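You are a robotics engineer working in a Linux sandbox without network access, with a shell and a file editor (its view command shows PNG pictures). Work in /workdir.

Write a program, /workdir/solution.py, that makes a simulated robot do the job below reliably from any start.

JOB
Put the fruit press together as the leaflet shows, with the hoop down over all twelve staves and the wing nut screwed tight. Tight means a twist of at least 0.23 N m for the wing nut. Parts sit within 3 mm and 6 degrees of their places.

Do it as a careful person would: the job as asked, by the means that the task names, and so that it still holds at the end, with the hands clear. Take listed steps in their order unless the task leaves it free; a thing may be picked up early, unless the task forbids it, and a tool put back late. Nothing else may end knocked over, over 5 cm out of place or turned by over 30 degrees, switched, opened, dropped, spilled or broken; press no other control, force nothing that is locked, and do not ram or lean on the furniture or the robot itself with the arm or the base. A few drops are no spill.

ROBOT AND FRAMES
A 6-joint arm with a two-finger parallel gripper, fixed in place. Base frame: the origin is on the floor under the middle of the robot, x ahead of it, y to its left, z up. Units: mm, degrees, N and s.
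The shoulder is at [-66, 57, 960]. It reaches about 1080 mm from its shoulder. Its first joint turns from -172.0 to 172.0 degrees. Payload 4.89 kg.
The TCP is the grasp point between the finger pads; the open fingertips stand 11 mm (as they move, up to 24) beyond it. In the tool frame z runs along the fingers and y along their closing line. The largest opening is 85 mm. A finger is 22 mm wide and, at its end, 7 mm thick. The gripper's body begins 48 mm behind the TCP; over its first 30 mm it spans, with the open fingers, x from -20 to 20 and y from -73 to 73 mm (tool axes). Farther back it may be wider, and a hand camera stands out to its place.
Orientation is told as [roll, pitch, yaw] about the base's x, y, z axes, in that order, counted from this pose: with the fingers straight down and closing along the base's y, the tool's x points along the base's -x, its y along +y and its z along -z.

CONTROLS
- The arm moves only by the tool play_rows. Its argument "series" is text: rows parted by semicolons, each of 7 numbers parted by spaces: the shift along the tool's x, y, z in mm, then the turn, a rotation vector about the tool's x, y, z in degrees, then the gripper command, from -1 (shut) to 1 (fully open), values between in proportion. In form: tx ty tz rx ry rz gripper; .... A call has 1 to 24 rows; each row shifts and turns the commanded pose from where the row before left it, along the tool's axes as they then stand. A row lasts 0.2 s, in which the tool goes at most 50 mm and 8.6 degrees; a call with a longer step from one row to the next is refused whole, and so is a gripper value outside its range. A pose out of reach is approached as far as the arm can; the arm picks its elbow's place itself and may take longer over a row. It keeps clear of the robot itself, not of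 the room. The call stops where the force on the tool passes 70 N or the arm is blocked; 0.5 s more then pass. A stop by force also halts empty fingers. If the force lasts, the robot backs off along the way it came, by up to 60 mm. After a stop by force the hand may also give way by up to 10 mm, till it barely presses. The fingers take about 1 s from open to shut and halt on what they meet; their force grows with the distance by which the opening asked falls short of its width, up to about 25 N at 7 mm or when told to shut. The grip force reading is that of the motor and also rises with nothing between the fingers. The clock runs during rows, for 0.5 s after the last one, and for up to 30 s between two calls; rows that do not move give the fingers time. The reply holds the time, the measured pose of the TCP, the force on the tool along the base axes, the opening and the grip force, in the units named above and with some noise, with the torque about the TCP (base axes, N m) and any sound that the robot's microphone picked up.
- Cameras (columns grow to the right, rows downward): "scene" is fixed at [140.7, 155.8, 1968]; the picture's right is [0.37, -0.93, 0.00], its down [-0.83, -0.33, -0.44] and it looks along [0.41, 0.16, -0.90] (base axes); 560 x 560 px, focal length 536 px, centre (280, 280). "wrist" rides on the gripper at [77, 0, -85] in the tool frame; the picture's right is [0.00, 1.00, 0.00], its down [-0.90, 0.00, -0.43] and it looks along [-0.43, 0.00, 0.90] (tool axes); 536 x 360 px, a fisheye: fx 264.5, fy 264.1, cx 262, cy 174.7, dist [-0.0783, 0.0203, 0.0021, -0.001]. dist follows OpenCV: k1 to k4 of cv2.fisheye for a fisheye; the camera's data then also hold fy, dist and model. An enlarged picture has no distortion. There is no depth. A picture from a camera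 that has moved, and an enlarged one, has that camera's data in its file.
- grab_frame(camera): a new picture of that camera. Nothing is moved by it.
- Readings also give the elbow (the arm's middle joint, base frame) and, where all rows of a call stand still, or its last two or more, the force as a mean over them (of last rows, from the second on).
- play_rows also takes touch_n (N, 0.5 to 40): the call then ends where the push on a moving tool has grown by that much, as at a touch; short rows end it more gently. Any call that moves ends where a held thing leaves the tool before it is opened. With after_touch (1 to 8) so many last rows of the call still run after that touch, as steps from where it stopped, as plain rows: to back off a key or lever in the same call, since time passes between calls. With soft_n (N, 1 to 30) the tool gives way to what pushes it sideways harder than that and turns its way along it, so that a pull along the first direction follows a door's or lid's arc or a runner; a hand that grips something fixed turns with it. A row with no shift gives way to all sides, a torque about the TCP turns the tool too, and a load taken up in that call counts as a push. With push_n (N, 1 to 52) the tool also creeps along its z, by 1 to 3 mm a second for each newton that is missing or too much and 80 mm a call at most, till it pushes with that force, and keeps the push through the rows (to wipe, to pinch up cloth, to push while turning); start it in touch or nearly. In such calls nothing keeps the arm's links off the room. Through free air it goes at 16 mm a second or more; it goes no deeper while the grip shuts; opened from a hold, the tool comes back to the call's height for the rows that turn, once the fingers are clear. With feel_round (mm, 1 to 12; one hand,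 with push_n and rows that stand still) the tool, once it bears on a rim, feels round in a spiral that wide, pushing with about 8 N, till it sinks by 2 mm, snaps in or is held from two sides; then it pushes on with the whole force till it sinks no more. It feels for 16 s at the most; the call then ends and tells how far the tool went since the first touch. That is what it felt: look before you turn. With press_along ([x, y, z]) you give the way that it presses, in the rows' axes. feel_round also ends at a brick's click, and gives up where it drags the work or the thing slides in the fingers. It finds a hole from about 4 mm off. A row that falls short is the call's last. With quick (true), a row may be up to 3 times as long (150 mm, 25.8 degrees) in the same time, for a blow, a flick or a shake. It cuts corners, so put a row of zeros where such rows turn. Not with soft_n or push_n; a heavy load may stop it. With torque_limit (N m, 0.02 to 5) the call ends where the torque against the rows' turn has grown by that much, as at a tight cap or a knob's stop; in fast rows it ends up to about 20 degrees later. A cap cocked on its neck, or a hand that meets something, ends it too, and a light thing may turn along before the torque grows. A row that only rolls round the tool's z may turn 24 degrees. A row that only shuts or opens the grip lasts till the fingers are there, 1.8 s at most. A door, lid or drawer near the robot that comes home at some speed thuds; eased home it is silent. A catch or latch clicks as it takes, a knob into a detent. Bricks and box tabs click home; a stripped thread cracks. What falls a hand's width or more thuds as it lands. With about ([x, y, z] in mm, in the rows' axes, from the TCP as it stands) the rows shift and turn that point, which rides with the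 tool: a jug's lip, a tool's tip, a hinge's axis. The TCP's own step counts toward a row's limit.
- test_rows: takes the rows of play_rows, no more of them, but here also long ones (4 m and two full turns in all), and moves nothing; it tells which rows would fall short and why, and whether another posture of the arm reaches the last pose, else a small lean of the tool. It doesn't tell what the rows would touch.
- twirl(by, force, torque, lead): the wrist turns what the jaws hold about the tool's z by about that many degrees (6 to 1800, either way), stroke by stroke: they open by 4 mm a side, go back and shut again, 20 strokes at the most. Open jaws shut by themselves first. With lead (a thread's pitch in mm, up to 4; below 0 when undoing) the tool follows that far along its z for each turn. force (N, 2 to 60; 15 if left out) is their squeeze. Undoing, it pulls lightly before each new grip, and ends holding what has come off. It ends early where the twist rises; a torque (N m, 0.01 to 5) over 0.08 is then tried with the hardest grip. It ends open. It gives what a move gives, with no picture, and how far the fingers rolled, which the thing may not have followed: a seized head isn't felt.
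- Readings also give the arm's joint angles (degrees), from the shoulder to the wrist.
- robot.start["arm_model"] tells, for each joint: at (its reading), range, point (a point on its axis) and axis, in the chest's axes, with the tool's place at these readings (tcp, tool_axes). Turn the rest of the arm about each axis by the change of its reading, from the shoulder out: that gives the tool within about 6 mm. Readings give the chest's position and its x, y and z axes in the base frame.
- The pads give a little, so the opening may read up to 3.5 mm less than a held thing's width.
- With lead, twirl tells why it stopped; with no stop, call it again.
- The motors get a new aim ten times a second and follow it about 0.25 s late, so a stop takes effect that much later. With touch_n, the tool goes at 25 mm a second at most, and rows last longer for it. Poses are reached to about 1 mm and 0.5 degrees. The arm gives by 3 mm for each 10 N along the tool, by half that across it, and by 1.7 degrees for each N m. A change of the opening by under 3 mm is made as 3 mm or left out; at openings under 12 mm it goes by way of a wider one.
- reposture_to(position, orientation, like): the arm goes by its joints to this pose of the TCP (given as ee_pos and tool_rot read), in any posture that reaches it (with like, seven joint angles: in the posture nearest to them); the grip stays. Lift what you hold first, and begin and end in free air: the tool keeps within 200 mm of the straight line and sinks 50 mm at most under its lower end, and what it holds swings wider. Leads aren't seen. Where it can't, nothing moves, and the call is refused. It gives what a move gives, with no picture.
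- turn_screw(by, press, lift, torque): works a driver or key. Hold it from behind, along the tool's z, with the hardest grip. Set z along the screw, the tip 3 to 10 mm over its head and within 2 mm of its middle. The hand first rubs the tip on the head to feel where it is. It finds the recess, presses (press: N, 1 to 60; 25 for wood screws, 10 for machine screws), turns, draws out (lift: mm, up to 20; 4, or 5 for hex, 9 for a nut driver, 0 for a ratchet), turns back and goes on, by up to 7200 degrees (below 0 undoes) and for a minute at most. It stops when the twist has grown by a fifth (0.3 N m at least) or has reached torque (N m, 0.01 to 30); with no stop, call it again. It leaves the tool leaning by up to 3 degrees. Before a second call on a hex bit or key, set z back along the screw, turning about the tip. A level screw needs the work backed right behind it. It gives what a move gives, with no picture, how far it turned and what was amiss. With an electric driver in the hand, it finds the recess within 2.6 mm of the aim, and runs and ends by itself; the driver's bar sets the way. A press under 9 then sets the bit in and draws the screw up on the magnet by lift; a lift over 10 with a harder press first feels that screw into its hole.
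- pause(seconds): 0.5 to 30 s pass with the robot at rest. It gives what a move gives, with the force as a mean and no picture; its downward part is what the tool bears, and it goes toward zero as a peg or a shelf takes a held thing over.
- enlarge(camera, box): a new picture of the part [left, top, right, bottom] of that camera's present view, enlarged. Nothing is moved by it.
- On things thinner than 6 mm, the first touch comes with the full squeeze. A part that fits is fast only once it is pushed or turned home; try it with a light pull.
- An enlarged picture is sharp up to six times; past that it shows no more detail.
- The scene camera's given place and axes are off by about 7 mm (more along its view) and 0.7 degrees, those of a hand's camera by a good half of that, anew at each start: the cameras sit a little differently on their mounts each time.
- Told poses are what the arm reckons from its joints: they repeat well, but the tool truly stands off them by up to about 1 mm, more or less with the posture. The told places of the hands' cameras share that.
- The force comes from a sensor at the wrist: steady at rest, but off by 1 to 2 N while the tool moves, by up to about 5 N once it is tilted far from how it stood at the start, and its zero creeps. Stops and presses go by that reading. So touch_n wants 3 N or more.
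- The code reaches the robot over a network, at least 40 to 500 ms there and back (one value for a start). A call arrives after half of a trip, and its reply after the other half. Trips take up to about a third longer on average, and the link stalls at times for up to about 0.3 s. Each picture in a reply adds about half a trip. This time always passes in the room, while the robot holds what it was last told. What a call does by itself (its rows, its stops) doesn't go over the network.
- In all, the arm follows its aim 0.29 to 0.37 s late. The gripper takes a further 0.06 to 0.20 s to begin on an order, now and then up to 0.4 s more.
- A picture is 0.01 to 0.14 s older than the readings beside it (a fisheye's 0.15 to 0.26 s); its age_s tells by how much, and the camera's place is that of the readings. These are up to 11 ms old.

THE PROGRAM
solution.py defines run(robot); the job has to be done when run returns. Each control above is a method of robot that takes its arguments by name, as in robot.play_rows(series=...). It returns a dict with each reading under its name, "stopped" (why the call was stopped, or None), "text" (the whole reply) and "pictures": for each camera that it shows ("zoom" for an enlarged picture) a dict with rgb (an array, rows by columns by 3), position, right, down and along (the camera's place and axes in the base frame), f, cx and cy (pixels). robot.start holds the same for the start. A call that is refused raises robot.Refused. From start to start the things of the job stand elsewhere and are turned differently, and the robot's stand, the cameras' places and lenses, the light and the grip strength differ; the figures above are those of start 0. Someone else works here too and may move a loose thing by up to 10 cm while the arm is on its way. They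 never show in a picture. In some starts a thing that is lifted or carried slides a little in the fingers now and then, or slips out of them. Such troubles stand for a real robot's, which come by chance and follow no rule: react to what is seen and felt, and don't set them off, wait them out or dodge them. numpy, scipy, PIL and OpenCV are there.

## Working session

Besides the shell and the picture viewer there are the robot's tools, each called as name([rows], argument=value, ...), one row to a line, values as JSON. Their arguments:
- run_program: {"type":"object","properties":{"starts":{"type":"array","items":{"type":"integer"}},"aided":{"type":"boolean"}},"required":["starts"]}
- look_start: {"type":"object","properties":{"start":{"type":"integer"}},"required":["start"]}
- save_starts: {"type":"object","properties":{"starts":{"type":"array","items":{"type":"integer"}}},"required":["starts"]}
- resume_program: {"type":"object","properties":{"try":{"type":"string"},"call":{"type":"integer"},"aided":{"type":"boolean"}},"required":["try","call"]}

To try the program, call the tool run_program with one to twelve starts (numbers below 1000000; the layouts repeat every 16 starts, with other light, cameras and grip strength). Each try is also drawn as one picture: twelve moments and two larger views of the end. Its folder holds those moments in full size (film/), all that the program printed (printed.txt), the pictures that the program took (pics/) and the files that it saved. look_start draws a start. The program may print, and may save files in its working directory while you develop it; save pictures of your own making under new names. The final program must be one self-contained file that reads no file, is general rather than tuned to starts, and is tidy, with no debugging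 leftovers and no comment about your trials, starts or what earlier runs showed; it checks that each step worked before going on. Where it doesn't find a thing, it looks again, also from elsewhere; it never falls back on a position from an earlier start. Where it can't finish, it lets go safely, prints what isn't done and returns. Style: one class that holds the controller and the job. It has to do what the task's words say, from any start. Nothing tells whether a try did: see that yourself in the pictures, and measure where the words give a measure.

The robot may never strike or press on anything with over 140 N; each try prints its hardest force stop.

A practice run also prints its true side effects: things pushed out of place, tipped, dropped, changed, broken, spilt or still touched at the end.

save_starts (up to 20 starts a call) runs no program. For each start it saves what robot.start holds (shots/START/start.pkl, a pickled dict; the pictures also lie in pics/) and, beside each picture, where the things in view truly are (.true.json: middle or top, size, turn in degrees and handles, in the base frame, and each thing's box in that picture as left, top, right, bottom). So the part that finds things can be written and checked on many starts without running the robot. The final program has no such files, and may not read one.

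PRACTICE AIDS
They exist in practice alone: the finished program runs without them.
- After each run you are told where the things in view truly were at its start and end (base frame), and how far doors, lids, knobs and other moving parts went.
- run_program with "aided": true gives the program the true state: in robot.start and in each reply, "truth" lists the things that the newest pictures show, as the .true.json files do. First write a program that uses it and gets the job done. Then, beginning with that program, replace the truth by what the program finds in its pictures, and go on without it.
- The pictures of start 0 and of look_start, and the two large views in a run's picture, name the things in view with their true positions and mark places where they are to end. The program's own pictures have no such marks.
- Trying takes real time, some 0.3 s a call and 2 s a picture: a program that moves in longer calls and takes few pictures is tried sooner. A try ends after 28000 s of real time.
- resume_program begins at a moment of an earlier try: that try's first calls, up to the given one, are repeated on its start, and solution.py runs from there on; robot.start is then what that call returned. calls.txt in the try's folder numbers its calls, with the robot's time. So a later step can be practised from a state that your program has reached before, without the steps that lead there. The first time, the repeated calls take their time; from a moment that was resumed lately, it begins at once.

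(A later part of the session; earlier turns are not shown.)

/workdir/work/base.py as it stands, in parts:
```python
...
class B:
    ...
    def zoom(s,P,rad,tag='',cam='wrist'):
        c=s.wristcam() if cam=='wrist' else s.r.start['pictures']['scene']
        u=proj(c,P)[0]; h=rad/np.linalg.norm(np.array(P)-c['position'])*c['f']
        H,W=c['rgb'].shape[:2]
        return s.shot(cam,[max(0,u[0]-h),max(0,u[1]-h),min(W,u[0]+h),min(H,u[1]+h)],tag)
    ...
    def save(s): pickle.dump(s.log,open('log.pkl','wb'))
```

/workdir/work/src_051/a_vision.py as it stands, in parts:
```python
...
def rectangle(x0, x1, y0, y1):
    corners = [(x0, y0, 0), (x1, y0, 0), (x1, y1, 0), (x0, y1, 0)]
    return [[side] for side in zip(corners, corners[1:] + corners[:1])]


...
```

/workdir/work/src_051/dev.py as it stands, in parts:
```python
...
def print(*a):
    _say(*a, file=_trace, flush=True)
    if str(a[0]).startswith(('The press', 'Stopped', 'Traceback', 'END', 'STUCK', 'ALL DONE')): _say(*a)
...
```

run_program(starts=[546,547,548,549,550,551,552,553,554,555,556,557])

```text
start 546: the program ran to its end; ended at 1321 s after 747 calls; force stops 0; side effects: none; picture: runs/051_start546/film.png
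truly, at the start (base frame, mm): fruit press pan middle [505.0, 350.0, 1008.0], turned -90.0 degrees; beech stave middle [415.0, 712.0, 962.0], turned -90.0 degrees; beech stave middle [415.0, 655.0, 962.0], turned -90.0 degrees; beech stave middle [415.0, 598.0, 962.0], turned -90.0 degrees; beech stave middle [475.0, 712.0, 962.0], turned -90.0 degrees; beech stave middle [475.0, 655.0, 962.0], turned -90.0 degrees; beech stave middle [475.0, 598.0, 962.0], turned -90.0 degrees; beech stave middle [535.0, 712.0, 962.0], turned -90.0 degrees; beech stave middle [535.0, 655.0, 962.0], turned -90.0 degrees; beech stave middle [535.0, 598.0, 962.0], turned -90.0 degrees; beech stave middle [595.0, 712.0, 962.0], turned -90.0 degrees; beech stave middle [595.0, 655.0, 962.0], turned -90.0 degrees; beech stave middle [595.0, 598.0, 962.0], turned -90.0 degrees; strainer disc middle [390.0, 145.0, 919.0], turned 28.0 degrees; pressing ram middle [375.0, -8.0, 955.0], turned 76.0 degrees; basket hoop middle [573.0, 29.0, 924.0], turned -90.0 degrees
truly, at the end (base frame, mm): fruit press pan middle [505.0, 349.0, 1008.0], turned -90.0 degrees; beech stave middle [547.0, 403.0, 994.0], turned 151.0 degrees; beech stave middle [569.0, 318.0, 994.0], turned -120.0 degrees; beech stave middle [516.0, 287.0, 994.0], turned -180.0 degrees; beech stave middle [462.0, 381.0, 994.0], turned -120.0 degrees; beech stave middle [570.0, 380.0, 994.0], turned 120.0 degrees; beech stave middle [546.0, 295.0, 994.0], turned -151.0 degrees; beech stave middle [462.0, 318.0, 994.0], turned 120.0 degrees; beech stave middle [485.0, 403.0, 994.0], turned -150.0 degrees; beech stave middle [578.0, 349.0, 994.0], turned -90.0 degrees; beech stave middle [485.0, 296.0, 994.0], turned 150.0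 degrees; beech stave middle [454.0, 349.0, 994.0], turned -91.0 degrees; beech stave middle [516.0, 412.0, 994.0], turned 180.0 degrees; strainer disc middle [516.0, 349.0, 951.0], turned 97.0 degrees; pressing ram middle [516.0, 350.0, 990.0], turned 105.0 degrees; basket hoop middle [515.0, 349.0, 1048.0], turned -77.0 degrees
The press is assembled and its wing nut is tight.

start 547: the program ran to its end; ended at 1380 s after 731 calls; force stops 0; side effects: none; picture: runs/051_start547/film.png
truly, at the start (base frame, mm): fruit press pan middle [455.0, 350.0, 1008.0], turned -90.0 degrees; beech stave middle [365.0, 712.0, 962.0], turned -90.0 degrees; beech stave middle [365.0, 655.0, 962.0], turned -90.0 degrees; beech stave middle [365.0, 598.0, 962.0], turned -90.0 degrees; beech stave middle [425.0, 712.0, 962.0], turned -90.0 degrees; beech stave middle [425.0, 655.0, 962.0], turned -90.0 degrees; beech stave middle [425.0, 598.0, 962.0], turned -90.0 degrees; beech stave middle [485.0, 712.0, 962.0], turned -90.0 degrees; beech stave middle [485.0, 655.0, 962.0], turned -90.0 degrees; beech stave middle [485.0, 598.0, 962.0], turned -90.0 degrees; beech stave middle [545.0, 712.0, 962.0], turned -90.0 degrees; beech stave middle [545.0, 655.0, 962.0], turned -90.0 degrees; beech stave middle [545.0, 598.0, 962.0], turned -90.0 degrees; strainer disc middle [343.0, 162.0, 919.0], turned -157.0 degrees; pressing ram middle [338.0, -25.0, 955.0], turned -19.0 degrees; basket hoop middle [523.0, 29.0, 924.0], turned -90.0 degrees
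truly, at the end (base frame, mm): fruit press pan middle [456.0, 349.0, 1008.0], turned -90.0 degrees; beech stave middle [466.0, 412.0, 994.0], turned -180.0 degrees; beech stave middle [520.0, 319.0, 994.0], turned -120.0 degrees; beech stave middle [467.0, 287.0, 994.0], turned -180.0 degrees; beech stave middle [412.0, 380.0, 994.0], turned -120.0 degrees; beech stave middle [497.0, 296.0, 994.0], turned -149.0 degrees; beech stave middle [413.0, 318.0, 994.0], turned 120.0 degrees; beech stave middle [435.0, 403.0, 994.0], turned -149.0 degrees; beech stave middle [528.0, 350.0, 994.0], turned -90.0 degrees; beech stave middle [436.0, 296.0, 994.0], turned 150.0 degrees; beech stave middle [404.0, 349.0, 994.0], turned -90.0 degrees; beech stave middle [497.0, 404.0, 994.0], turned 150.0 degrees; strainer disc middle [467.0, 350.0, 951.0], turned -82.0 degrees; pressing ram middle [466.0, 350.0, 990.0], turned -41.0 degrees; basket hoop middle [465.0, 350.0, 1048.0], turned -75.0 degrees; round pressing block middle [467.0, 350.0, 1062.0], turned 106.0 degrees
The press is assembled and its wing nut is tight.

start 548: the program ran to its end; ended at 1223 s after 704 calls; force stops 0; side effects: none; picture: runs/051_start548/film.png
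truly, at the start (base frame, mm): fruit press pan middle [494.0, 303.0, 1008.0], turned -87.0 degrees; beech stave middle [415.0, 662.0, 962.0], turned -90.0 degrees; beech stave middle [415.0, 605.0, 962.0], turned -90.0 degrees; beech stave middle [415.0, 548.0, 962.0], turned -90.0 degrees; beech stave middle [475.0, 662.0, 962.0], turned -90.0 degrees; beech stave middle [475.0, 605.0, 962.0], turned -90.0 degrees; beech stave middle [475.0, 548.0, 962.0], turned -90.0 degrees; beech stave middle [535.0, 662.0, 962.0], turned -90.0 degrees; beech stave middle [535.0, 605.0, 962.0], turned -90.0 degrees; beech stave middle [535.0, 548.0, 962.0], turned -90.0 degrees; beech stave middle [595.0, 662.0, 962.0], turned -90.0 degrees; beech stave middle [595.0, 605.0, 962.0], turned -90.0 degrees; beech stave middle [595.0, 548.0, 962.0], turned -90.0 degrees; strainer disc middle [400.0, 111.0, 919.0], turned -161.0 degrees; pressing ram middle [384.0, -47.0, 955.0], turned -141.0 degrees; basket hoop middle [573.0, -21.0, 924.0], turned -90.0 degrees
truly, at the end (base frame, mm): fruit press pan middle [493.0, 302.0, 1008.0], turned -88.0 degrees; beech stave middle [533.0, 357.0, 994.0], turned 152.0 degrees; beech stave middle [559.0, 273.0, 994.0], turned -117.0 degrees; beech stave middle [506.0, 241.0, 994.0], turned -178.0 degrees; beech stave middle [449.0, 331.0, 994.0], turned -118.0 degrees; beech stave middle [556.0, 335.0, 994.0], turned 122.0 degrees; beech stave middle [537.0, 250.0, 994.0], turned -148.0 degrees; beech stave middle [451.0, 269.0, 994.0], turned 122.0 degrees; beech stave middle [472.0, 355.0, 994.0], turned -148.0 degrees; beech stave middle [566.0, 305.0, 994.0], turned -88.0 degrees; beech stave middle [475.0, 248.0, 994.0], turned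 152.0 degrees; beech stave middle [442.0, 300.0, 994.0], turned -88.0 degrees; beech stave middle [502.0, 364.0, 994.0], turned -178.0 degrees; pressing ram middle [503.0, 302.0, 990.0], turned -127.0 degrees; basket hoop middle [504.0, 302.0, 1048.0], turned -57.0 degrees; round pressing block middle [504.0, 302.0, 1062.0], turned -75.0 degrees
The press is assembled and its wing nut is tight.

start 549: the program ran to its end; ended at 3706 s after 1408 calls; force stops 0; side effects: none; picture: runs/051_start549/film.png
truly, at the start (base frame, mm): fruit press pan middle [395.0, 246.0, 1008.0], turned -92.0 degrees; beech stave middle [311.0, 609.0, 962.0], turned -90.0 degrees; beech stave middle [312.0, 552.0, 962.0], turned -90.0 degrees; beech stave middle [312.0, 495.0, 962.0], turned -89.0 degrees; beech stave middle [371.0, 609.0, 962.0], turned -90.0 degrees; beech stave middle [372.0, 552.0, 962.0], turned -89.0 degrees; beech stave middle [372.0, 495.0, 962.0], turned -89.0 degrees; beech stave middle [431.0, 610.0, 962.0], turned -89.0 degrees; beech stave middle [432.0, 553.0, 962.0], turned -89.0 degrees; beech stave middle [432.0, 496.0, 962.0], turned -89.0 degrees; beech stave middle [491.0, 610.0, 962.0], turned -89.0 degrees; beech stave middle [492.0, 553.0, 962.0], turned -89.0 degrees; beech stave middle [492.0, 496.0, 962.0], turned -89.0 degrees; strainer disc middle [319.0, 40.0, 919.0], turned -89.0 degrees; pressing ram middle [296.0, -147.0, 955.0], turned 116.0 degrees; basket hoop middle [476.0, -73.0, 924.0], turned -89.0 degrees
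truly, at the end (base frame, mm): fruit press pan middle [369.0, 272.0, 1008.0], turned -92.0 degrees; beech stave middle [381.0, 334.0, 994.0], turned 178.0 degrees; beech stave middle [432.0, 240.0, 994.0], turned -122.0 degrees; beech stave middle [378.0, 210.0, 994.0], turned 179.0 degrees; beech stave middle [327.0, 305.0, 994.0], turned -122.0 degrees; beech stave middle [434.0, 301.0, 994.0], turned 118.0 degrees; beech stave middle [409.0, 218.0, 994.0], turned -151.0 degrees; beech stave middle [325.0, 243.0, 994.0], turned 118.0 degrees; beech stave middle [350.0, 327.0, 994.0], turned -152.0 degrees; beech stave middle [442.0, 270.0, 994.0], turned -92.0 degrees; beech stave middle [348.0, 219.0, 994.0], turned 148.0 degrees; beech stave middle [318.0, 274.0, 994.0], turned -92.0 degrees; beech stave middle [412.0, 325.0, 994.0], turned 148.0 degrees; pressing ram middle [379.0, 273.0, 990.0], turned -126.0 degrees; basket hoop middle [380.0, 273.0, 1048.0], turned -61.0 degrees; round pressing block middle [379.0, 272.0, 1062.0], turned -61.0 degrees
Stopped: a lost part could not be retrieved. Not done: wing nut, tightening the wing nut.

start 550: the program ran to its end; ended at 2308 s after 1149 calls; force stops 0; side effects: none; picture: runs/051_start550/film.png
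truly, at the start (base frame, mm): fruit press pan middle [572.0, 354.0, 1008.0], turned -176.0 degrees; beech stave middle [465.0, 712.0, 962.0], turned -90.0 degrees; beech stave middle [465.0, 655.0, 962.0], turned -90.0 degrees; beech stave middle [465.0, 598.0, 962.0], turned -90.0 degrees; beech stave middle [525.0, 712.0, 962.0], turned -90.0 degrees; beech stave middle [525.0, 655.0, 962.0], turned -90.0 degrees; beech stave middle [525.0, 598.0, 962.0], turned -90.0 degrees; beech stave middle [585.0, 712.0, 962.0], turned -90.0 degrees; beech stave middle [585.0, 655.0, 962.0], turned -90.0 degrees; beech stave middle [585.0, 598.0, 962.0], turned -90.0 degrees; beech stave middle [645.0, 712.0, 962.0], turned -90.0 degrees; beech stave middle [645.0, 655.0, 962.0], turned -90.0 degrees; beech stave middle [645.0, 598.0, 962.0], turned -90.0 degrees; strainer disc middle [434.0, 128.0, 919.0], turned -88.0 degrees; pressing ram middle [421.0, -26.0, 955.0], turned 11.0 degrees; basket hoop middle [623.0, 29.0, 924.0], turned -90.0 degrees
truly, at the end (base frame, mm): fruit press pan middle [574.0, 354.0, 1008.0], turned -176.0 degrees; beech stave middle [630.0, 315.0, 994.0], turned -117.0 degrees; beech stave middle [547.0, 287.0, 994.0], turned 154.0 degrees; beech stave middle [512.0, 339.0, 994.0], turned -86.0 degrees; beech stave middle [602.0, 398.0, 994.0], turned 153.0 degrees; beech stave middle [609.0, 291.0, 994.0], turned -146.0 degrees; beech stave middle [523.0, 309.0, 994.0], turned 124.0 degrees; beech stave middle [540.0, 395.0, 994.0], turned -146.0 degrees; beech stave middle [626.0, 377.0, 994.0], turned 124.0 degrees; beech stave middle [578.0, 281.0, 994.0], turned -176.0 degrees; beech stave middle [605.0, 576.0, 923.0], turned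 33.0 degrees; beech stave middle [570.0, 405.0, 994.0], turned -176.0 degrees; beech stave middle [636.0, 346.0, 994.0], turned -86.0 degrees; pressing ram middle [574.0, 343.0, 990.0], turned 30.0 degrees; basket hoop middle [623.0, 29.0, 924.0], turned -90.0 degrees; round pressing block middle [665.0, 167.0, 919.0], turned -90.0 degrees
Stopped: a lost part could not be retrieved. Not done: stave 12, hoop, block 1, block 2, block 3, washer, wing nut, tightening the wing nut.

start 551: the program ran to its end; ended at 1328 s after 711 calls; force stops 0; side effects: none; picture: runs/051_start551/film.png
truly, at the start (base frame, mm): fruit press pan middle [417.0, 181.0, 1008.0], turned -86.0 degrees; beech stave middle [315.0, 562.0, 962.0], turned -90.0 degrees; beech stave middle [315.0, 505.0, 962.0], turned -90.0 degrees; beech stave middle [315.0, 448.0, 962.0], turned -90.0 degrees; beech stave middle [375.0, 562.0, 962.0], turned -90.0 degrees; beech stave middle [375.0, 505.0, 962.0], turned -90.0 degrees; beech stave middle [375.0, 448.0, 962.0], turned -90.0 degrees; beech stave middle [435.0, 562.0, 962.0], turned -90.0 degrees; beech stave middle [435.0, 505.0, 962.0], turned -90.0 degrees; beech stave middle [435.0, 448.0, 962.0], turned -90.0 degrees; beech stave middle [495.0, 562.0, 962.0], turned -90.0 degrees; beech stave middle [495.0, 505.0, 962.0], turned -90.0 degrees; beech stave middle [495.0, 448.0, 962.0], turned -90.0 degrees; strainer disc middle [315.0, -24.0, 919.0], turned -90.0 degrees; pressing ram middle [316.0, -166.0, 955.0], turned -19.0 degrees; basket hoop middle [473.0, -121.0, 924.0], turned -90.0 degrees
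truly, at the end (base frame, mm): fruit press pan middle [417.0, 181.0, 1008.0], turned -87.0 degrees; beech stave middle [456.0, 237.0, 994.0], turned 153.0 degrees; beech stave middle [483.0, 154.0, 994.0], turned -117.0 degrees; beech stave middle [431.0, 120.0, 994.0], turned -177.0 degrees; beech stave middle [372.0, 210.0, 994.0], turned -117.0 degrees; beech stave middle [480.0, 216.0, 994.0], turned 123.0 degrees; beech stave middle [462.0, 130.0, 994.0], turned -147.0 degrees; beech stave middle [376.0, 148.0, 994.0], turned 123.0 degrees; beech stave middle [394.0, 234.0, 994.0], turned -147.0 degrees; beech stave middle [490.0, 186.0, 994.0], turned -87.0 degrees; beech stave middle [400.0, 127.0, 994.0], turned 153.0 degrees; beech stave middle [366.0, 178.0, 994.0], turned -87.0 degrees; beech stave middle [424.0, 244.0, 994.0], turned -177.0 degrees; strainer disc middle [428.0, 182.0, 951.0], turned 56.0 degrees; pressing ram middle [429.0, 182.0, 990.0], turned 90.0 degrees; basket hoop middle [429.0, 183.0, 1048.0], turned -71.0 degrees
The press is assembled and its wing nut is tight.

start 552: the program ran to its end; ended at 1204 s after 696 calls; force stops 0; side effects: none; picture: runs/051_start552/film.png
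truly, at the start (base frame, mm): fruit press pan middle [549.0, 296.0, 1008.0], turned -94.0 degrees; beech stave middle [465.0, 662.0, 962.0], turned -90.0 degrees; beech stave middle [465.0, 605.0, 962.0], turned -90.0 degrees; beech stave middle [465.0, 548.0, 962.0], turned -90.0 degrees; beech stave middle [525.0, 662.0, 962.0], turned -90.0 degrees; beech stave middle [525.0, 605.0, 962.0], turned -90.0 degrees; beech stave middle [525.0, 548.0, 962.0], turned -90.0 degrees; beech stave middle [585.0, 662.0, 962.0], turned -90.0 degrees; beech stave middle [585.0, 605.0, 962.0], turned -90.0 degrees; beech stave middle [585.0, 548.0, 962.0], turned -90.0 degrees; beech stave middle [645.0, 662.0, 962.0], turned -90.0 degrees; beech stave middle [645.0, 605.0, 962.0], turned -90.0 degrees; beech stave middle [645.0, 548.0, 962.0], turned -90.0 degrees; strainer disc middle [467.0, 93.0, 919.0], turned -90.0 degrees; pressing ram middle [437.0, -73.0, 955.0], turned 137.0 degrees; basket hoop middle [623.0, -21.0, 924.0], turned -90.0 degrees
truly, at the end (base frame, mm): fruit press pan middle [549.0, 295.0, 1008.0], turned -94.0 degrees; beech stave middle [594.0, 346.0, 994.0], turned 146.0 degrees; beech stave middle [611.0, 261.0, 994.0], turned -124.0 degrees; beech stave middle [556.0, 233.0, 994.0], turned 177.0 degrees; beech stave middle [508.0, 329.0, 994.0], turned -124.0 degrees; beech stave middle [587.0, 239.0, 994.0], turned -154.0 degrees; beech stave middle [504.0, 267.0, 994.0], turned 116.0 degrees; beech stave middle [564.0, 357.0, 994.0], turned 177.0 degrees; beech stave middle [622.0, 291.0, 994.0], turned -94.0 degrees; beech stave middle [526.0, 243.0, 994.0], turned 146.0 degrees; beech stave middle [498.0, 298.0, 994.0], turned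 -94.0 degrees; beech stave middle [532.0, 351.0, 994.0], turned -154.0 degrees; strainer disc middle [561.0, 295.0, 951.0], turned -108.0 degrees; pressing ram middle [560.0, 295.0, 990.0], turned 178.0 degrees; basket hoop middle [560.0, 295.0, 1048.0], turned -65.0 degrees; round pressing block middle [560.0, 294.0, 1062.0], turned -80.0 degrees
The press is assembled and its wing nut is tight.

start 553: the program ran to its end; ended at 1772 s after 837 calls; force stops 0; side effects: none; picture: runs/051_start553/film.png
truly, at the start (base frame, mm): fruit press pan middle [546.0, 300.0, 1008.0], turned -90.0 degrees; beech stave middle [458.0, 663.0, 962.0], turned -90.0 degrees; beech stave middle [458.0, 606.0, 962.0], turned -90.0 degrees; beech stave middle [459.0, 549.0, 962.0], turned -90.0 degrees; beech stave middle [518.0, 663.0, 962.0], turned -90.0 degrees; beech stave middle [518.0, 606.0, 962.0], turned -90.0 degrees; beech stave middle [519.0, 549.0, 962.0], turned -90.0 degrees; beech stave middle [578.0, 664.0, 962.0], turned -90.0 degrees; beech stave middle [578.0, 607.0, 962.0], turned -90.0 degrees; beech stave middle [579.0, 550.0, 962.0], turned -90.0 degrees; beech stave middle [638.0, 664.0, 962.0], turned -90.0 degrees; beech stave middle [638.0, 607.0, 962.0], turned -90.0 degrees; beech stave middle [639.0, 550.0, 962.0], turned -90.0 degrees; strainer disc middle [464.0, 94.0, 919.0], turned -90.0 degrees; pressing ram middle [425.0, -63.0, 955.0], turned 78.0 degrees; basket hoop middle [621.0, -19.0, 924.0], turned -90.0 degrees
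truly, at the end (base frame, mm): fruit press pan middle [478.0, 310.0, 1008.0], turned -91.0 degrees; beech stave middle [520.0, 363.0, 994.0], turned 149.0 degrees; beech stave middle [541.0, 278.0, 994.0], turned -121.0 degrees; beech stave middle [488.0, 248.0, 994.0], turned 179.0 degrees; beech stave middle [435.0, 342.0, 994.0], turned -121.0 degrees; beech stave middle [543.0, 340.0, 994.0], turned 119.0 degrees; beech stave middle [518.0, 256.0, 994.0], turned -151.0 degrees; beech stave middle [434.0, 279.0, 994.0], turned 119.0 degrees; beech stave middle [489.0, 372.0, 994.0], turned 179.0 degrees; beech stave middle [550.0, 309.0, 994.0], turned -91.0 degrees; beech stave middle [456.0, 257.0, 994.0], turned 149.0 degrees; beech stave middle [426.0, 311.0, 994.0], turned -90.0 degrees; beech stave middle [458.0, 364.0, 994.0], turned -151.0 degrees; strainer disc middle [489.0, 310.0, 951.0], turned -106.0 degrees; pressing ram middle [488.0, 310.0, 990.0], turned 100.0 degrees; basket hoop middle [489.0, 310.0, 1048.0], turned -61.0 degrees
The press is assembled and its wing nut is tight.

start 554: the program ran to its end; ended at 1319 s after 736 calls; force stops 0; side effects: none; picture: runs/051_start554/film.png
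truly, at the start (base frame, mm): fruit press pan middle [400.0, 232.0, 1008.0], turned 0.0 degrees; beech stave middle [365.0, 612.0, 962.0], turned -90.0 degrees; beech stave middle [365.0, 555.0, 962.0], turned -90.0 degrees; beech stave middle [365.0, 498.0, 962.0], turned -90.0 degrees; beech stave middle [425.0, 612.0, 962.0], turned -90.0 degrees; beech stave middle [425.0, 555.0, 962.0], turned -90.0 degrees; beech stave middle [425.0, 498.0, 962.0], turned -90.0 degrees; beech stave middle [485.0, 612.0, 962.0], turned -90.0 degrees; beech stave middle [485.0, 555.0, 962.0], turned -90.0 degrees; beech stave middle [485.0, 498.0, 962.0], turned -90.0 degrees; beech stave middle [545.0, 612.0, 962.0], turned -90.0 degrees; beech stave middle [545.0, 555.0, 962.0], turned -90.0 degrees; beech stave middle [545.0, 498.0, 962.0], turned -90.0 degrees; strainer disc middle [367.0, 43.0, 919.0], turned -90.0 degrees; pressing ram middle [367.0, -93.0, 955.0], turned -90.0 degrees; basket hoop middle [523.0, -71.0, 924.0], turned -90.0 degrees
truly, at the end (base frame, mm): fruit press pan middle [399.0, 232.0, 1008.0], turned 1.0 degrees; beech stave middle [345.0, 273.0, 994.0], turned -119.0 degrees; beech stave middle [429.0, 297.0, 994.0], turned 150.0 degrees; beech stave middle [461.0, 243.0, 994.0], turned -89.0 degrees; beech stave middle [369.0, 189.0, 994.0], turned 151.0 degrees; beech stave middle [367.0, 296.0, 994.0], turned -150.0 degrees; beech stave middle [452.0, 274.0, 994.0], turned 121.0 degrees; beech stave middle [431.0, 189.0, 994.0], turned -150.0 degrees; beech stave middle [346.0, 211.0, 994.0], turned 121.0 degrees; beech stave middle [398.0, 304.0, 994.0], turned -179.0 degrees; beech stave middle [453.0, 212.0, 994.0], turned -120.0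 degrees; beech stave middle [399.0, 181.0, 994.0], turned -179.0 degrees; beech stave middle [337.0, 242.0, 994.0], turned -89.0 degrees; strainer disc middle [400.0, 243.0, 951.0], turned -22.0 degrees; pressing ram middle [399.0, 243.0, 990.0], turned -42.0 degrees; basket hoop middle [399.0, 242.0, 1048.0], turned -60.0 degrees
The press is assembled and its wing nut is tight.

start 555: the program ran to its end; ended at 1326 s after 711 calls; force stops 0; side effects: none; picture: runs/051_start555/film.png
truly, at the start (base frame, mm): fruit press pan middle [514.0, 338.0, 1008.0], turned -91.0 degrees; beech stave middle [415.0, 712.0, 962.0], turned -90.0 degrees; beech stave middle [415.0, 655.0, 962.0], turned -90.0 degrees; beech stave middle [415.0, 598.0, 962.0], turned -90.0 degrees; beech stave middle [475.0, 712.0, 962.0], turned -90.0 degrees; beech stave middle [475.0, 655.0, 962.0], turned -90.0 degrees; beech stave middle [475.0, 598.0, 962.0], turned -90.0 degrees; beech stave middle [535.0, 712.0, 962.0], turned -90.0 degrees; beech stave middle [535.0, 655.0, 962.0], turned -90.0 degrees; beech stave middle [535.0, 598.0, 962.0], turned -90.0 degrees; beech stave middle [595.0, 712.0, 962.0], turned -90.0 degrees; beech stave middle [595.0, 655.0, 962.0], turned -90.0 degrees; beech stave middle [595.0, 598.0, 962.0], turned -90.0 degrees; strainer disc middle [390.0, 135.0, 919.0], turned -168.0 degrees; pressing ram middle [419.0, -19.0, 955.0], turned -7.0 degrees; basket hoop middle [573.0, 29.0, 924.0], turned -90.0 degrees
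truly, at the end (base frame, mm): fruit press pan middle [514.0, 337.0, 1008.0], turned -92.0 degrees; beech stave middle [557.0, 390.0, 994.0], turned 148.0 degrees; beech stave middle [577.0, 304.0, 994.0], turned -120.0 degrees; beech stave middle [523.0, 275.0, 994.0], turned 178.0 degrees; beech stave middle [472.0, 369.0, 994.0], turned -122.0 degrees; beech stave middle [579.0, 366.0, 994.0], turned 119.0 degrees; beech stave middle [554.0, 282.0, 994.0], turned -152.0 degrees; beech stave middle [470.0, 307.0, 994.0], turned 118.0 degrees; beech stave middle [495.0, 391.0, 994.0], turned -151.0 degrees; beech stave middle [586.0, 335.0, 994.0], turned -91.0 degrees; beech stave middle [492.0, 284.0, 994.0], turned 148.0 degrees; beech stave middle [462.0, 338.0, 994.0], turned -91.0 degrees; beech stave middle [526.0, 398.0, 994.0], turned 178.0 degrees; strainer disc middle [525.0, 336.0, 951.0], turned -94.0 degrees; pressing ram middle [525.0, 337.0, 990.0], turned 28.0 degrees; basket hoop middle [525.0, 337.0, 1048.0], turned -80.0 degrees
The press is assembled and its wing nut is tight.

start 556: the program ran to its end; ended at 1301 s after 732 calls; force stops 0; side effects: none; picture: runs/051_start556/film.png
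truly, at the start (base frame, mm): fruit press pan middle [520.0, 257.0, 1008.0], turned -93.0 degrees; beech stave middle [465.0, 612.0, 962.0], turned -90.0 degrees; beech stave middle [465.0, 555.0, 962.0], turned -90.0 degrees; beech stave middle [465.0, 498.0, 962.0], turned -90.0 degrees; beech stave middle [525.0, 612.0, 962.0], turned -90.0 degrees; beech stave middle [525.0, 555.0, 962.0], turned -90.0 degrees; beech stave middle [525.0, 498.0, 962.0], turned -90.0 degrees; beech stave middle [585.0, 612.0, 962.0], turned -90.0 degrees; beech stave middle [585.0, 555.0, 962.0], turned -90.0 degrees; beech stave middle [585.0, 498.0, 962.0], turned -90.0 degrees; beech stave middle [645.0, 612.0, 962.0], turned -90.0 degrees; beech stave middle [645.0, 555.0, 962.0], turned -90.0 degrees; beech stave middle [645.0, 498.0, 962.0], turned -90.0 degrees; strainer disc middle [422.0, 52.0, 919.0], turned -19.0 degrees; pressing ram middle [440.0, -128.0, 955.0], turned -13.0 degrees; basket hoop middle [623.0, -71.0, 924.0], turned -90.0 degrees
truly, at the end (base frame, mm): fruit press pan middle [521.0, 257.0, 1008.0], turned -93.0 degrees; beech stave middle [565.0, 309.0, 994.0], turned 147.0 degrees; beech stave middle [584.0, 223.0, 994.0], turned -123.0 degrees; beech stave middle [529.0, 194.0, 994.0], turned 177.0 degrees; beech stave middle [503.0, 311.0, 994.0], turned -153.0 degrees; beech stave middle [594.0, 253.0, 994.0], turned -93.0 degrees; beech stave middle [560.0, 201.0, 994.0], turned -152.0 degrees; beech stave middle [470.0, 259.0, 994.0], turned -91.0 degrees; beech stave middle [535.0, 318.0, 994.0], turned 177.0 degrees; beech stave middle [587.0, 284.0, 994.0], turned 117.0 degrees; beech stave middle [498.0, 205.0, 994.0], turned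 147.0 degrees; beech stave middle [476.0, 228.0, 994.0], turned 117.0 degrees; beech stave middle [480.0, 290.0, 994.0], turned -122.0 degrees; strainer disc middle [532.0, 257.0, 951.0], turned 50.0 degrees; pressing ram middle [532.0, 257.0, 990.0], turned 27.0 degrees; basket hoop middle [531.0, 256.0, 1048.0], turned -63.0 degrees
The press is assembled and its wing nut is tight.

start 557: the program ran to its end; ended at 1467 s after 735 calls; force stops 0; side effects: none; picture: runs/051_start557/film.png
truly, at the start (base frame, mm): fruit press pan middle [374.0, 210.0, 1008.0], turned -86.0 degrees; beech stave middle [315.0, 562.0, 962.0], turned -90.0 degrees; beech stave middle [315.0, 505.0, 962.0], turned -90.0 degrees; beech stave middle [315.0, 448.0, 962.0], turned -90.0 degrees; beech stave middle [375.0, 562.0, 962.0], turned -90.0 degrees; beech stave middle [375.0, 505.0, 962.0], turned -90.0 degrees; beech stave middle [375.0, 448.0, 962.0], turned -90.0 degrees; beech stave middle [435.0, 562.0, 962.0], turned -90.0 degrees; beech stave middle [435.0, 505.0, 962.0], turned -90.0 degrees; beech stave middle [435.0, 448.0, 962.0], turned -90.0 degrees; beech stave middle [495.0, 562.0, 962.0], turned -90.0 degrees; beech stave middle [495.0, 505.0, 962.0], turned -90.0 degrees; beech stave middle [495.0, 448.0, 962.0], turned -90.0 degrees; strainer disc middle [297.0, 11.0, 919.0], turned 19.0 degrees; pressing ram middle [290.0, -142.0, 955.0], turned -134.0 degrees; basket hoop middle [473.0, -121.0, 924.0], turned -90.0 degrees
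truly, at the end (base frame, mm): fruit press pan middle [375.0, 211.0, 1008.0], turned -87.0 degrees; beech stave middle [414.0, 267.0, 994.0], turned 153.0 degrees; beech stave middle [441.0, 184.0, 994.0], turned -116.0 degrees; beech stave middle [389.0, 149.0, 994.0], turned -177.0 degrees; beech stave middle [331.0, 240.0, 994.0], turned -117.0 degrees; beech stave middle [438.0, 245.0, 994.0], turned 123.0 degrees; beech stave middle [420.0, 160.0, 994.0], turned -147.0 degrees; beech stave middle [334.0, 178.0, 994.0], turned 123.0 degrees; beech stave middle [352.0, 264.0, 994.0], turned -146.0 degrees; beech stave middle [448.0, 215.0, 994.0], turned -87.0 degrees; beech stave middle [358.0, 157.0, 994.0], turned 153.0 degrees; beech stave middle [324.0, 208.0, 994.0], turned -87.0 degrees; beech stave middle [382.0, 274.0, 994.0], turned -177.0 degrees; strainer disc middle [387.0, 212.0, 951.0], turned -112.0 degrees; pressing ram middle [387.0, 211.0, 990.0], turned -26.0 degrees; basket hoop middle [386.0, 212.0, 1048.0], turned -57.0 degrees
The press is assembled and its wing nut is tight.
```

```bash
cd /workdir; ls runs/051_start549 runs/051_start550; ls runs/051_start550/pics | wc -l; ls runs/051_start550/pics | tail -5; tail -5 runs/051_start550/calls.txt | cut -c1-250; cat work/ends.py
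```

```text
runs/051_start549:
calls.txt
film
film.png
pics
printed.txt
solution.py

runs/051_start550:
calls.txt
film
film.png
pics
printed.txt
solution.py
482
990_zoom.png
994_zoom.json
994_zoom.png
998_zoom.json
998_zoom.png
1145 2289.2 s test_rows
1146 2293.9 s play_rows
1147 2294.2 s enlarge
1148 2303.6 s test_rows
1149 2308.1 s play_rows
"""ends.py RUNPREFIX : the last hand-camera picture of each try"""
import sys,glob
from PIL import Image, ImageDraw
ds=sorted(sum([glob.glob(f'/workdir/runs/{p}*') for p in sys.argv[1:]],[]))
S=320; cols=min(4,len(ds)); W=Image.new('RGB',(S*cols,S*((len(ds)+cols-1)//cols)))
for i,d in enumerate(ds):
    fs=sorted(glob.glob(d+'/pics/*.png')+glob.glob(d+'/pics/*.jpg'),key=lambda f:int(f.split('/')[-1].split('_')[0]))
    im=Image.open(fs[-1]).convert('RGB').resize((S,S)); ImageDraw.Draw(im).text((4,4),d.split('/')[-1],fill='blue')
    W.paste(im,(S*(i%cols),S*(i//cols)))
W.save('/workdir/work/v.png')
```

View /workdir/runs/051_start550/film.png

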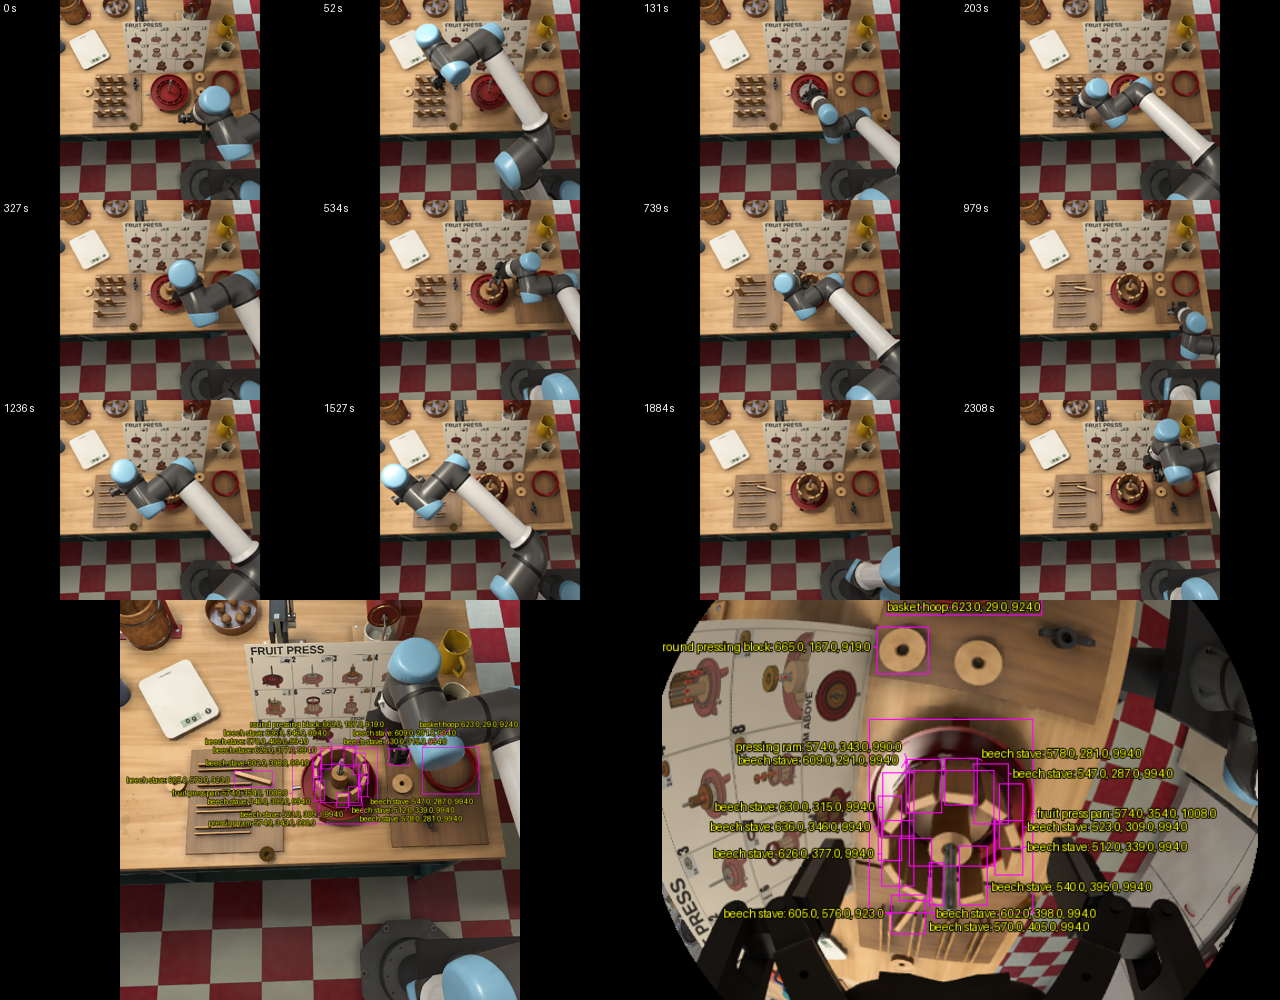

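View /workdir/runs/051_start549/film.png

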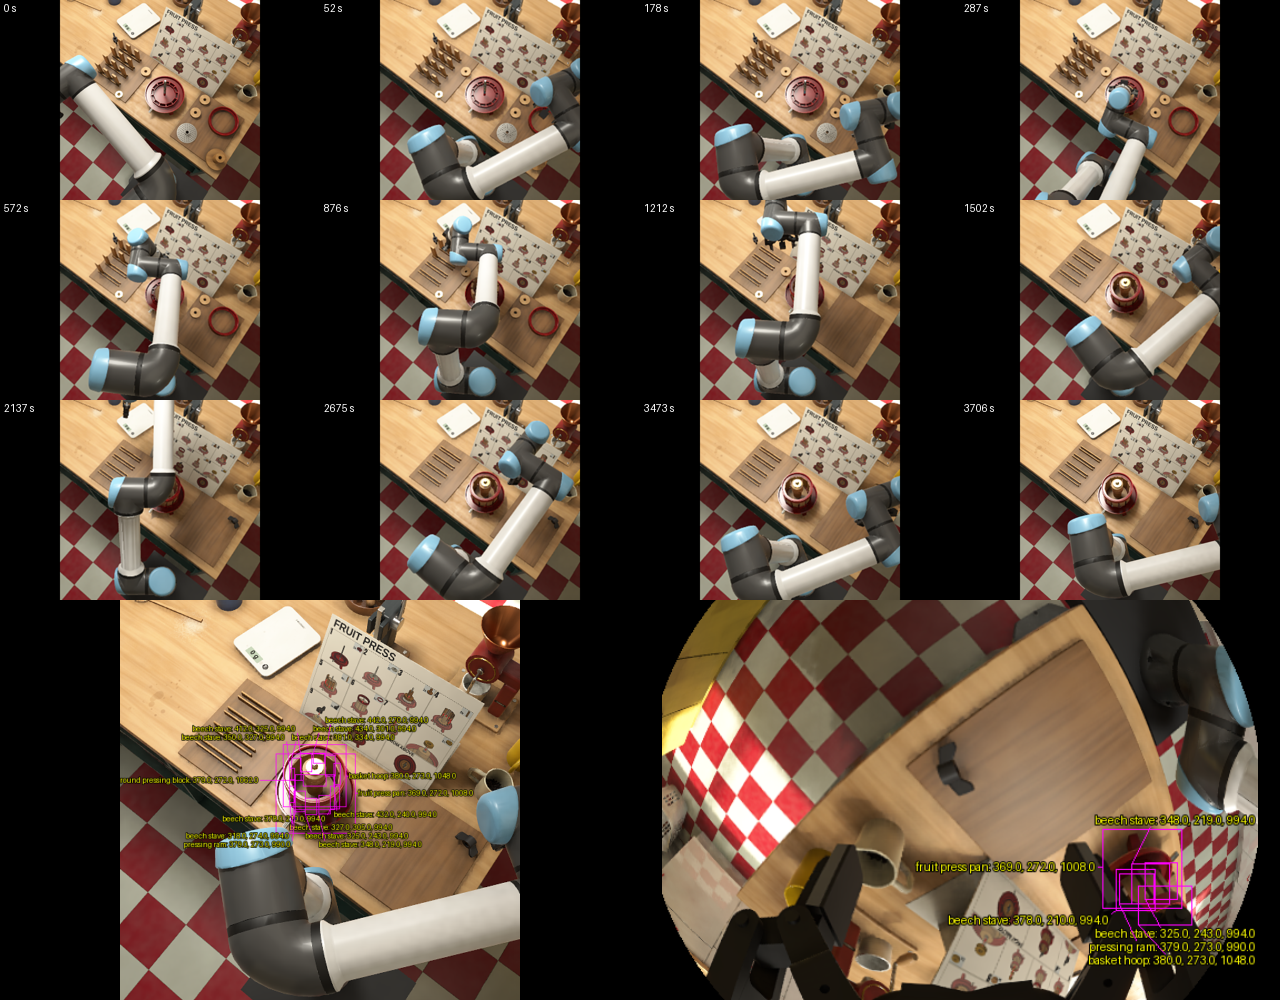

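```bash
cd /workdir; cat runs/051_start550/pics/998_zoom.json; echo; cat work/mont.py; sed -n 20,60p work/ov.py; cat > work/sheet.py <<'EOF'
"""sheet.py RUN first last : contact sheet of a try's pictures by call number"""
import sys,glob
from PIL import Image, ImageDraw
d=glob.glob(f'/workdir/runs/{sys.argv[1]}*')[0]; a,b=int(sys.argv[2]),int(sys.argv[3]); S=int(sys.argv[4]) if len(sys.argv)>4 else 200
fs=sorted((int(f.split('/')[-1].split('_')[0]),f) for f in glob.glob(d+'/pics/*zoom.png'))
fs=[(n,f) for n,f in fs if a<=n<=b]; cols=1600//S
W=Image.new('RGB',(S*cols,S*((len(fs)+cols-1)//cols)))
for i,(n,f) in enumerate(fs):
    im=Image.open(f).convert('RGB'); im.thumbnail((S,S)); dr=ImageDraw.Draw(im); dr.rectangle((0,0,30,12),fill='white'); dr.text((2,0),str(n),fill='blue')
    W.paste(im,(S*(i%cols),S*(i//cols)))
W.save('/workdir/work/v.png'); print(len(fs))
EOF
python work/sheet.py 051_start550 400 660 200
```

```text
{"position": [557.9, -246.1, 1247.7], "right": [-0.9971, 0.0762, -0.0001], "down": [0.0606, 0.7942, 0.6046], "along": [0.0462, 0.6028, -0.7965], "f": 396.2, "cx": 274.5, "cy": 358.3, "age_s": 0.249}
import sys
from PIL import Image
def mont(fs,out,cols=3,scale=1.0):
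    ims=[Image.open(f).convert('RGB') if isinstance(f,str) else Image.fromarray(f) for f in fs]
    w=max(i.width for i in ims);h=max(i.height for i in ims)
    rows=(len(ims)+cols-1)//cols
    M=Image.new('RGB',(w*cols,h*rows))
    for k,i in enumerate(ims): M.paste(i,((k%cols)*w,(k//cols)*h))
    if scale!=1: M=M.resize((int(M.width*scale),int(M.height*scale)),Image.LANCZOS)
    M.save(out)
if __name__=='__main__':
    mont(sys.argv[3:],'/workdir/work/v.png',int(sys.argv[1]),float(sys.argv[2]))
    t=l['told']
    return make_view(dict(rgb=cv2.imdecode(l['png'],1),position=t[:3,3],right=t[:3,0],down=t[:3,1],along=t[:3,2],f=l['f'],cx=l['centre'][0],cy=l['centre'][1]),l['mount'] if mount is None else np.array(mount,float),[(l['tool'],hand_solids(round(l['width'])))])
47
```

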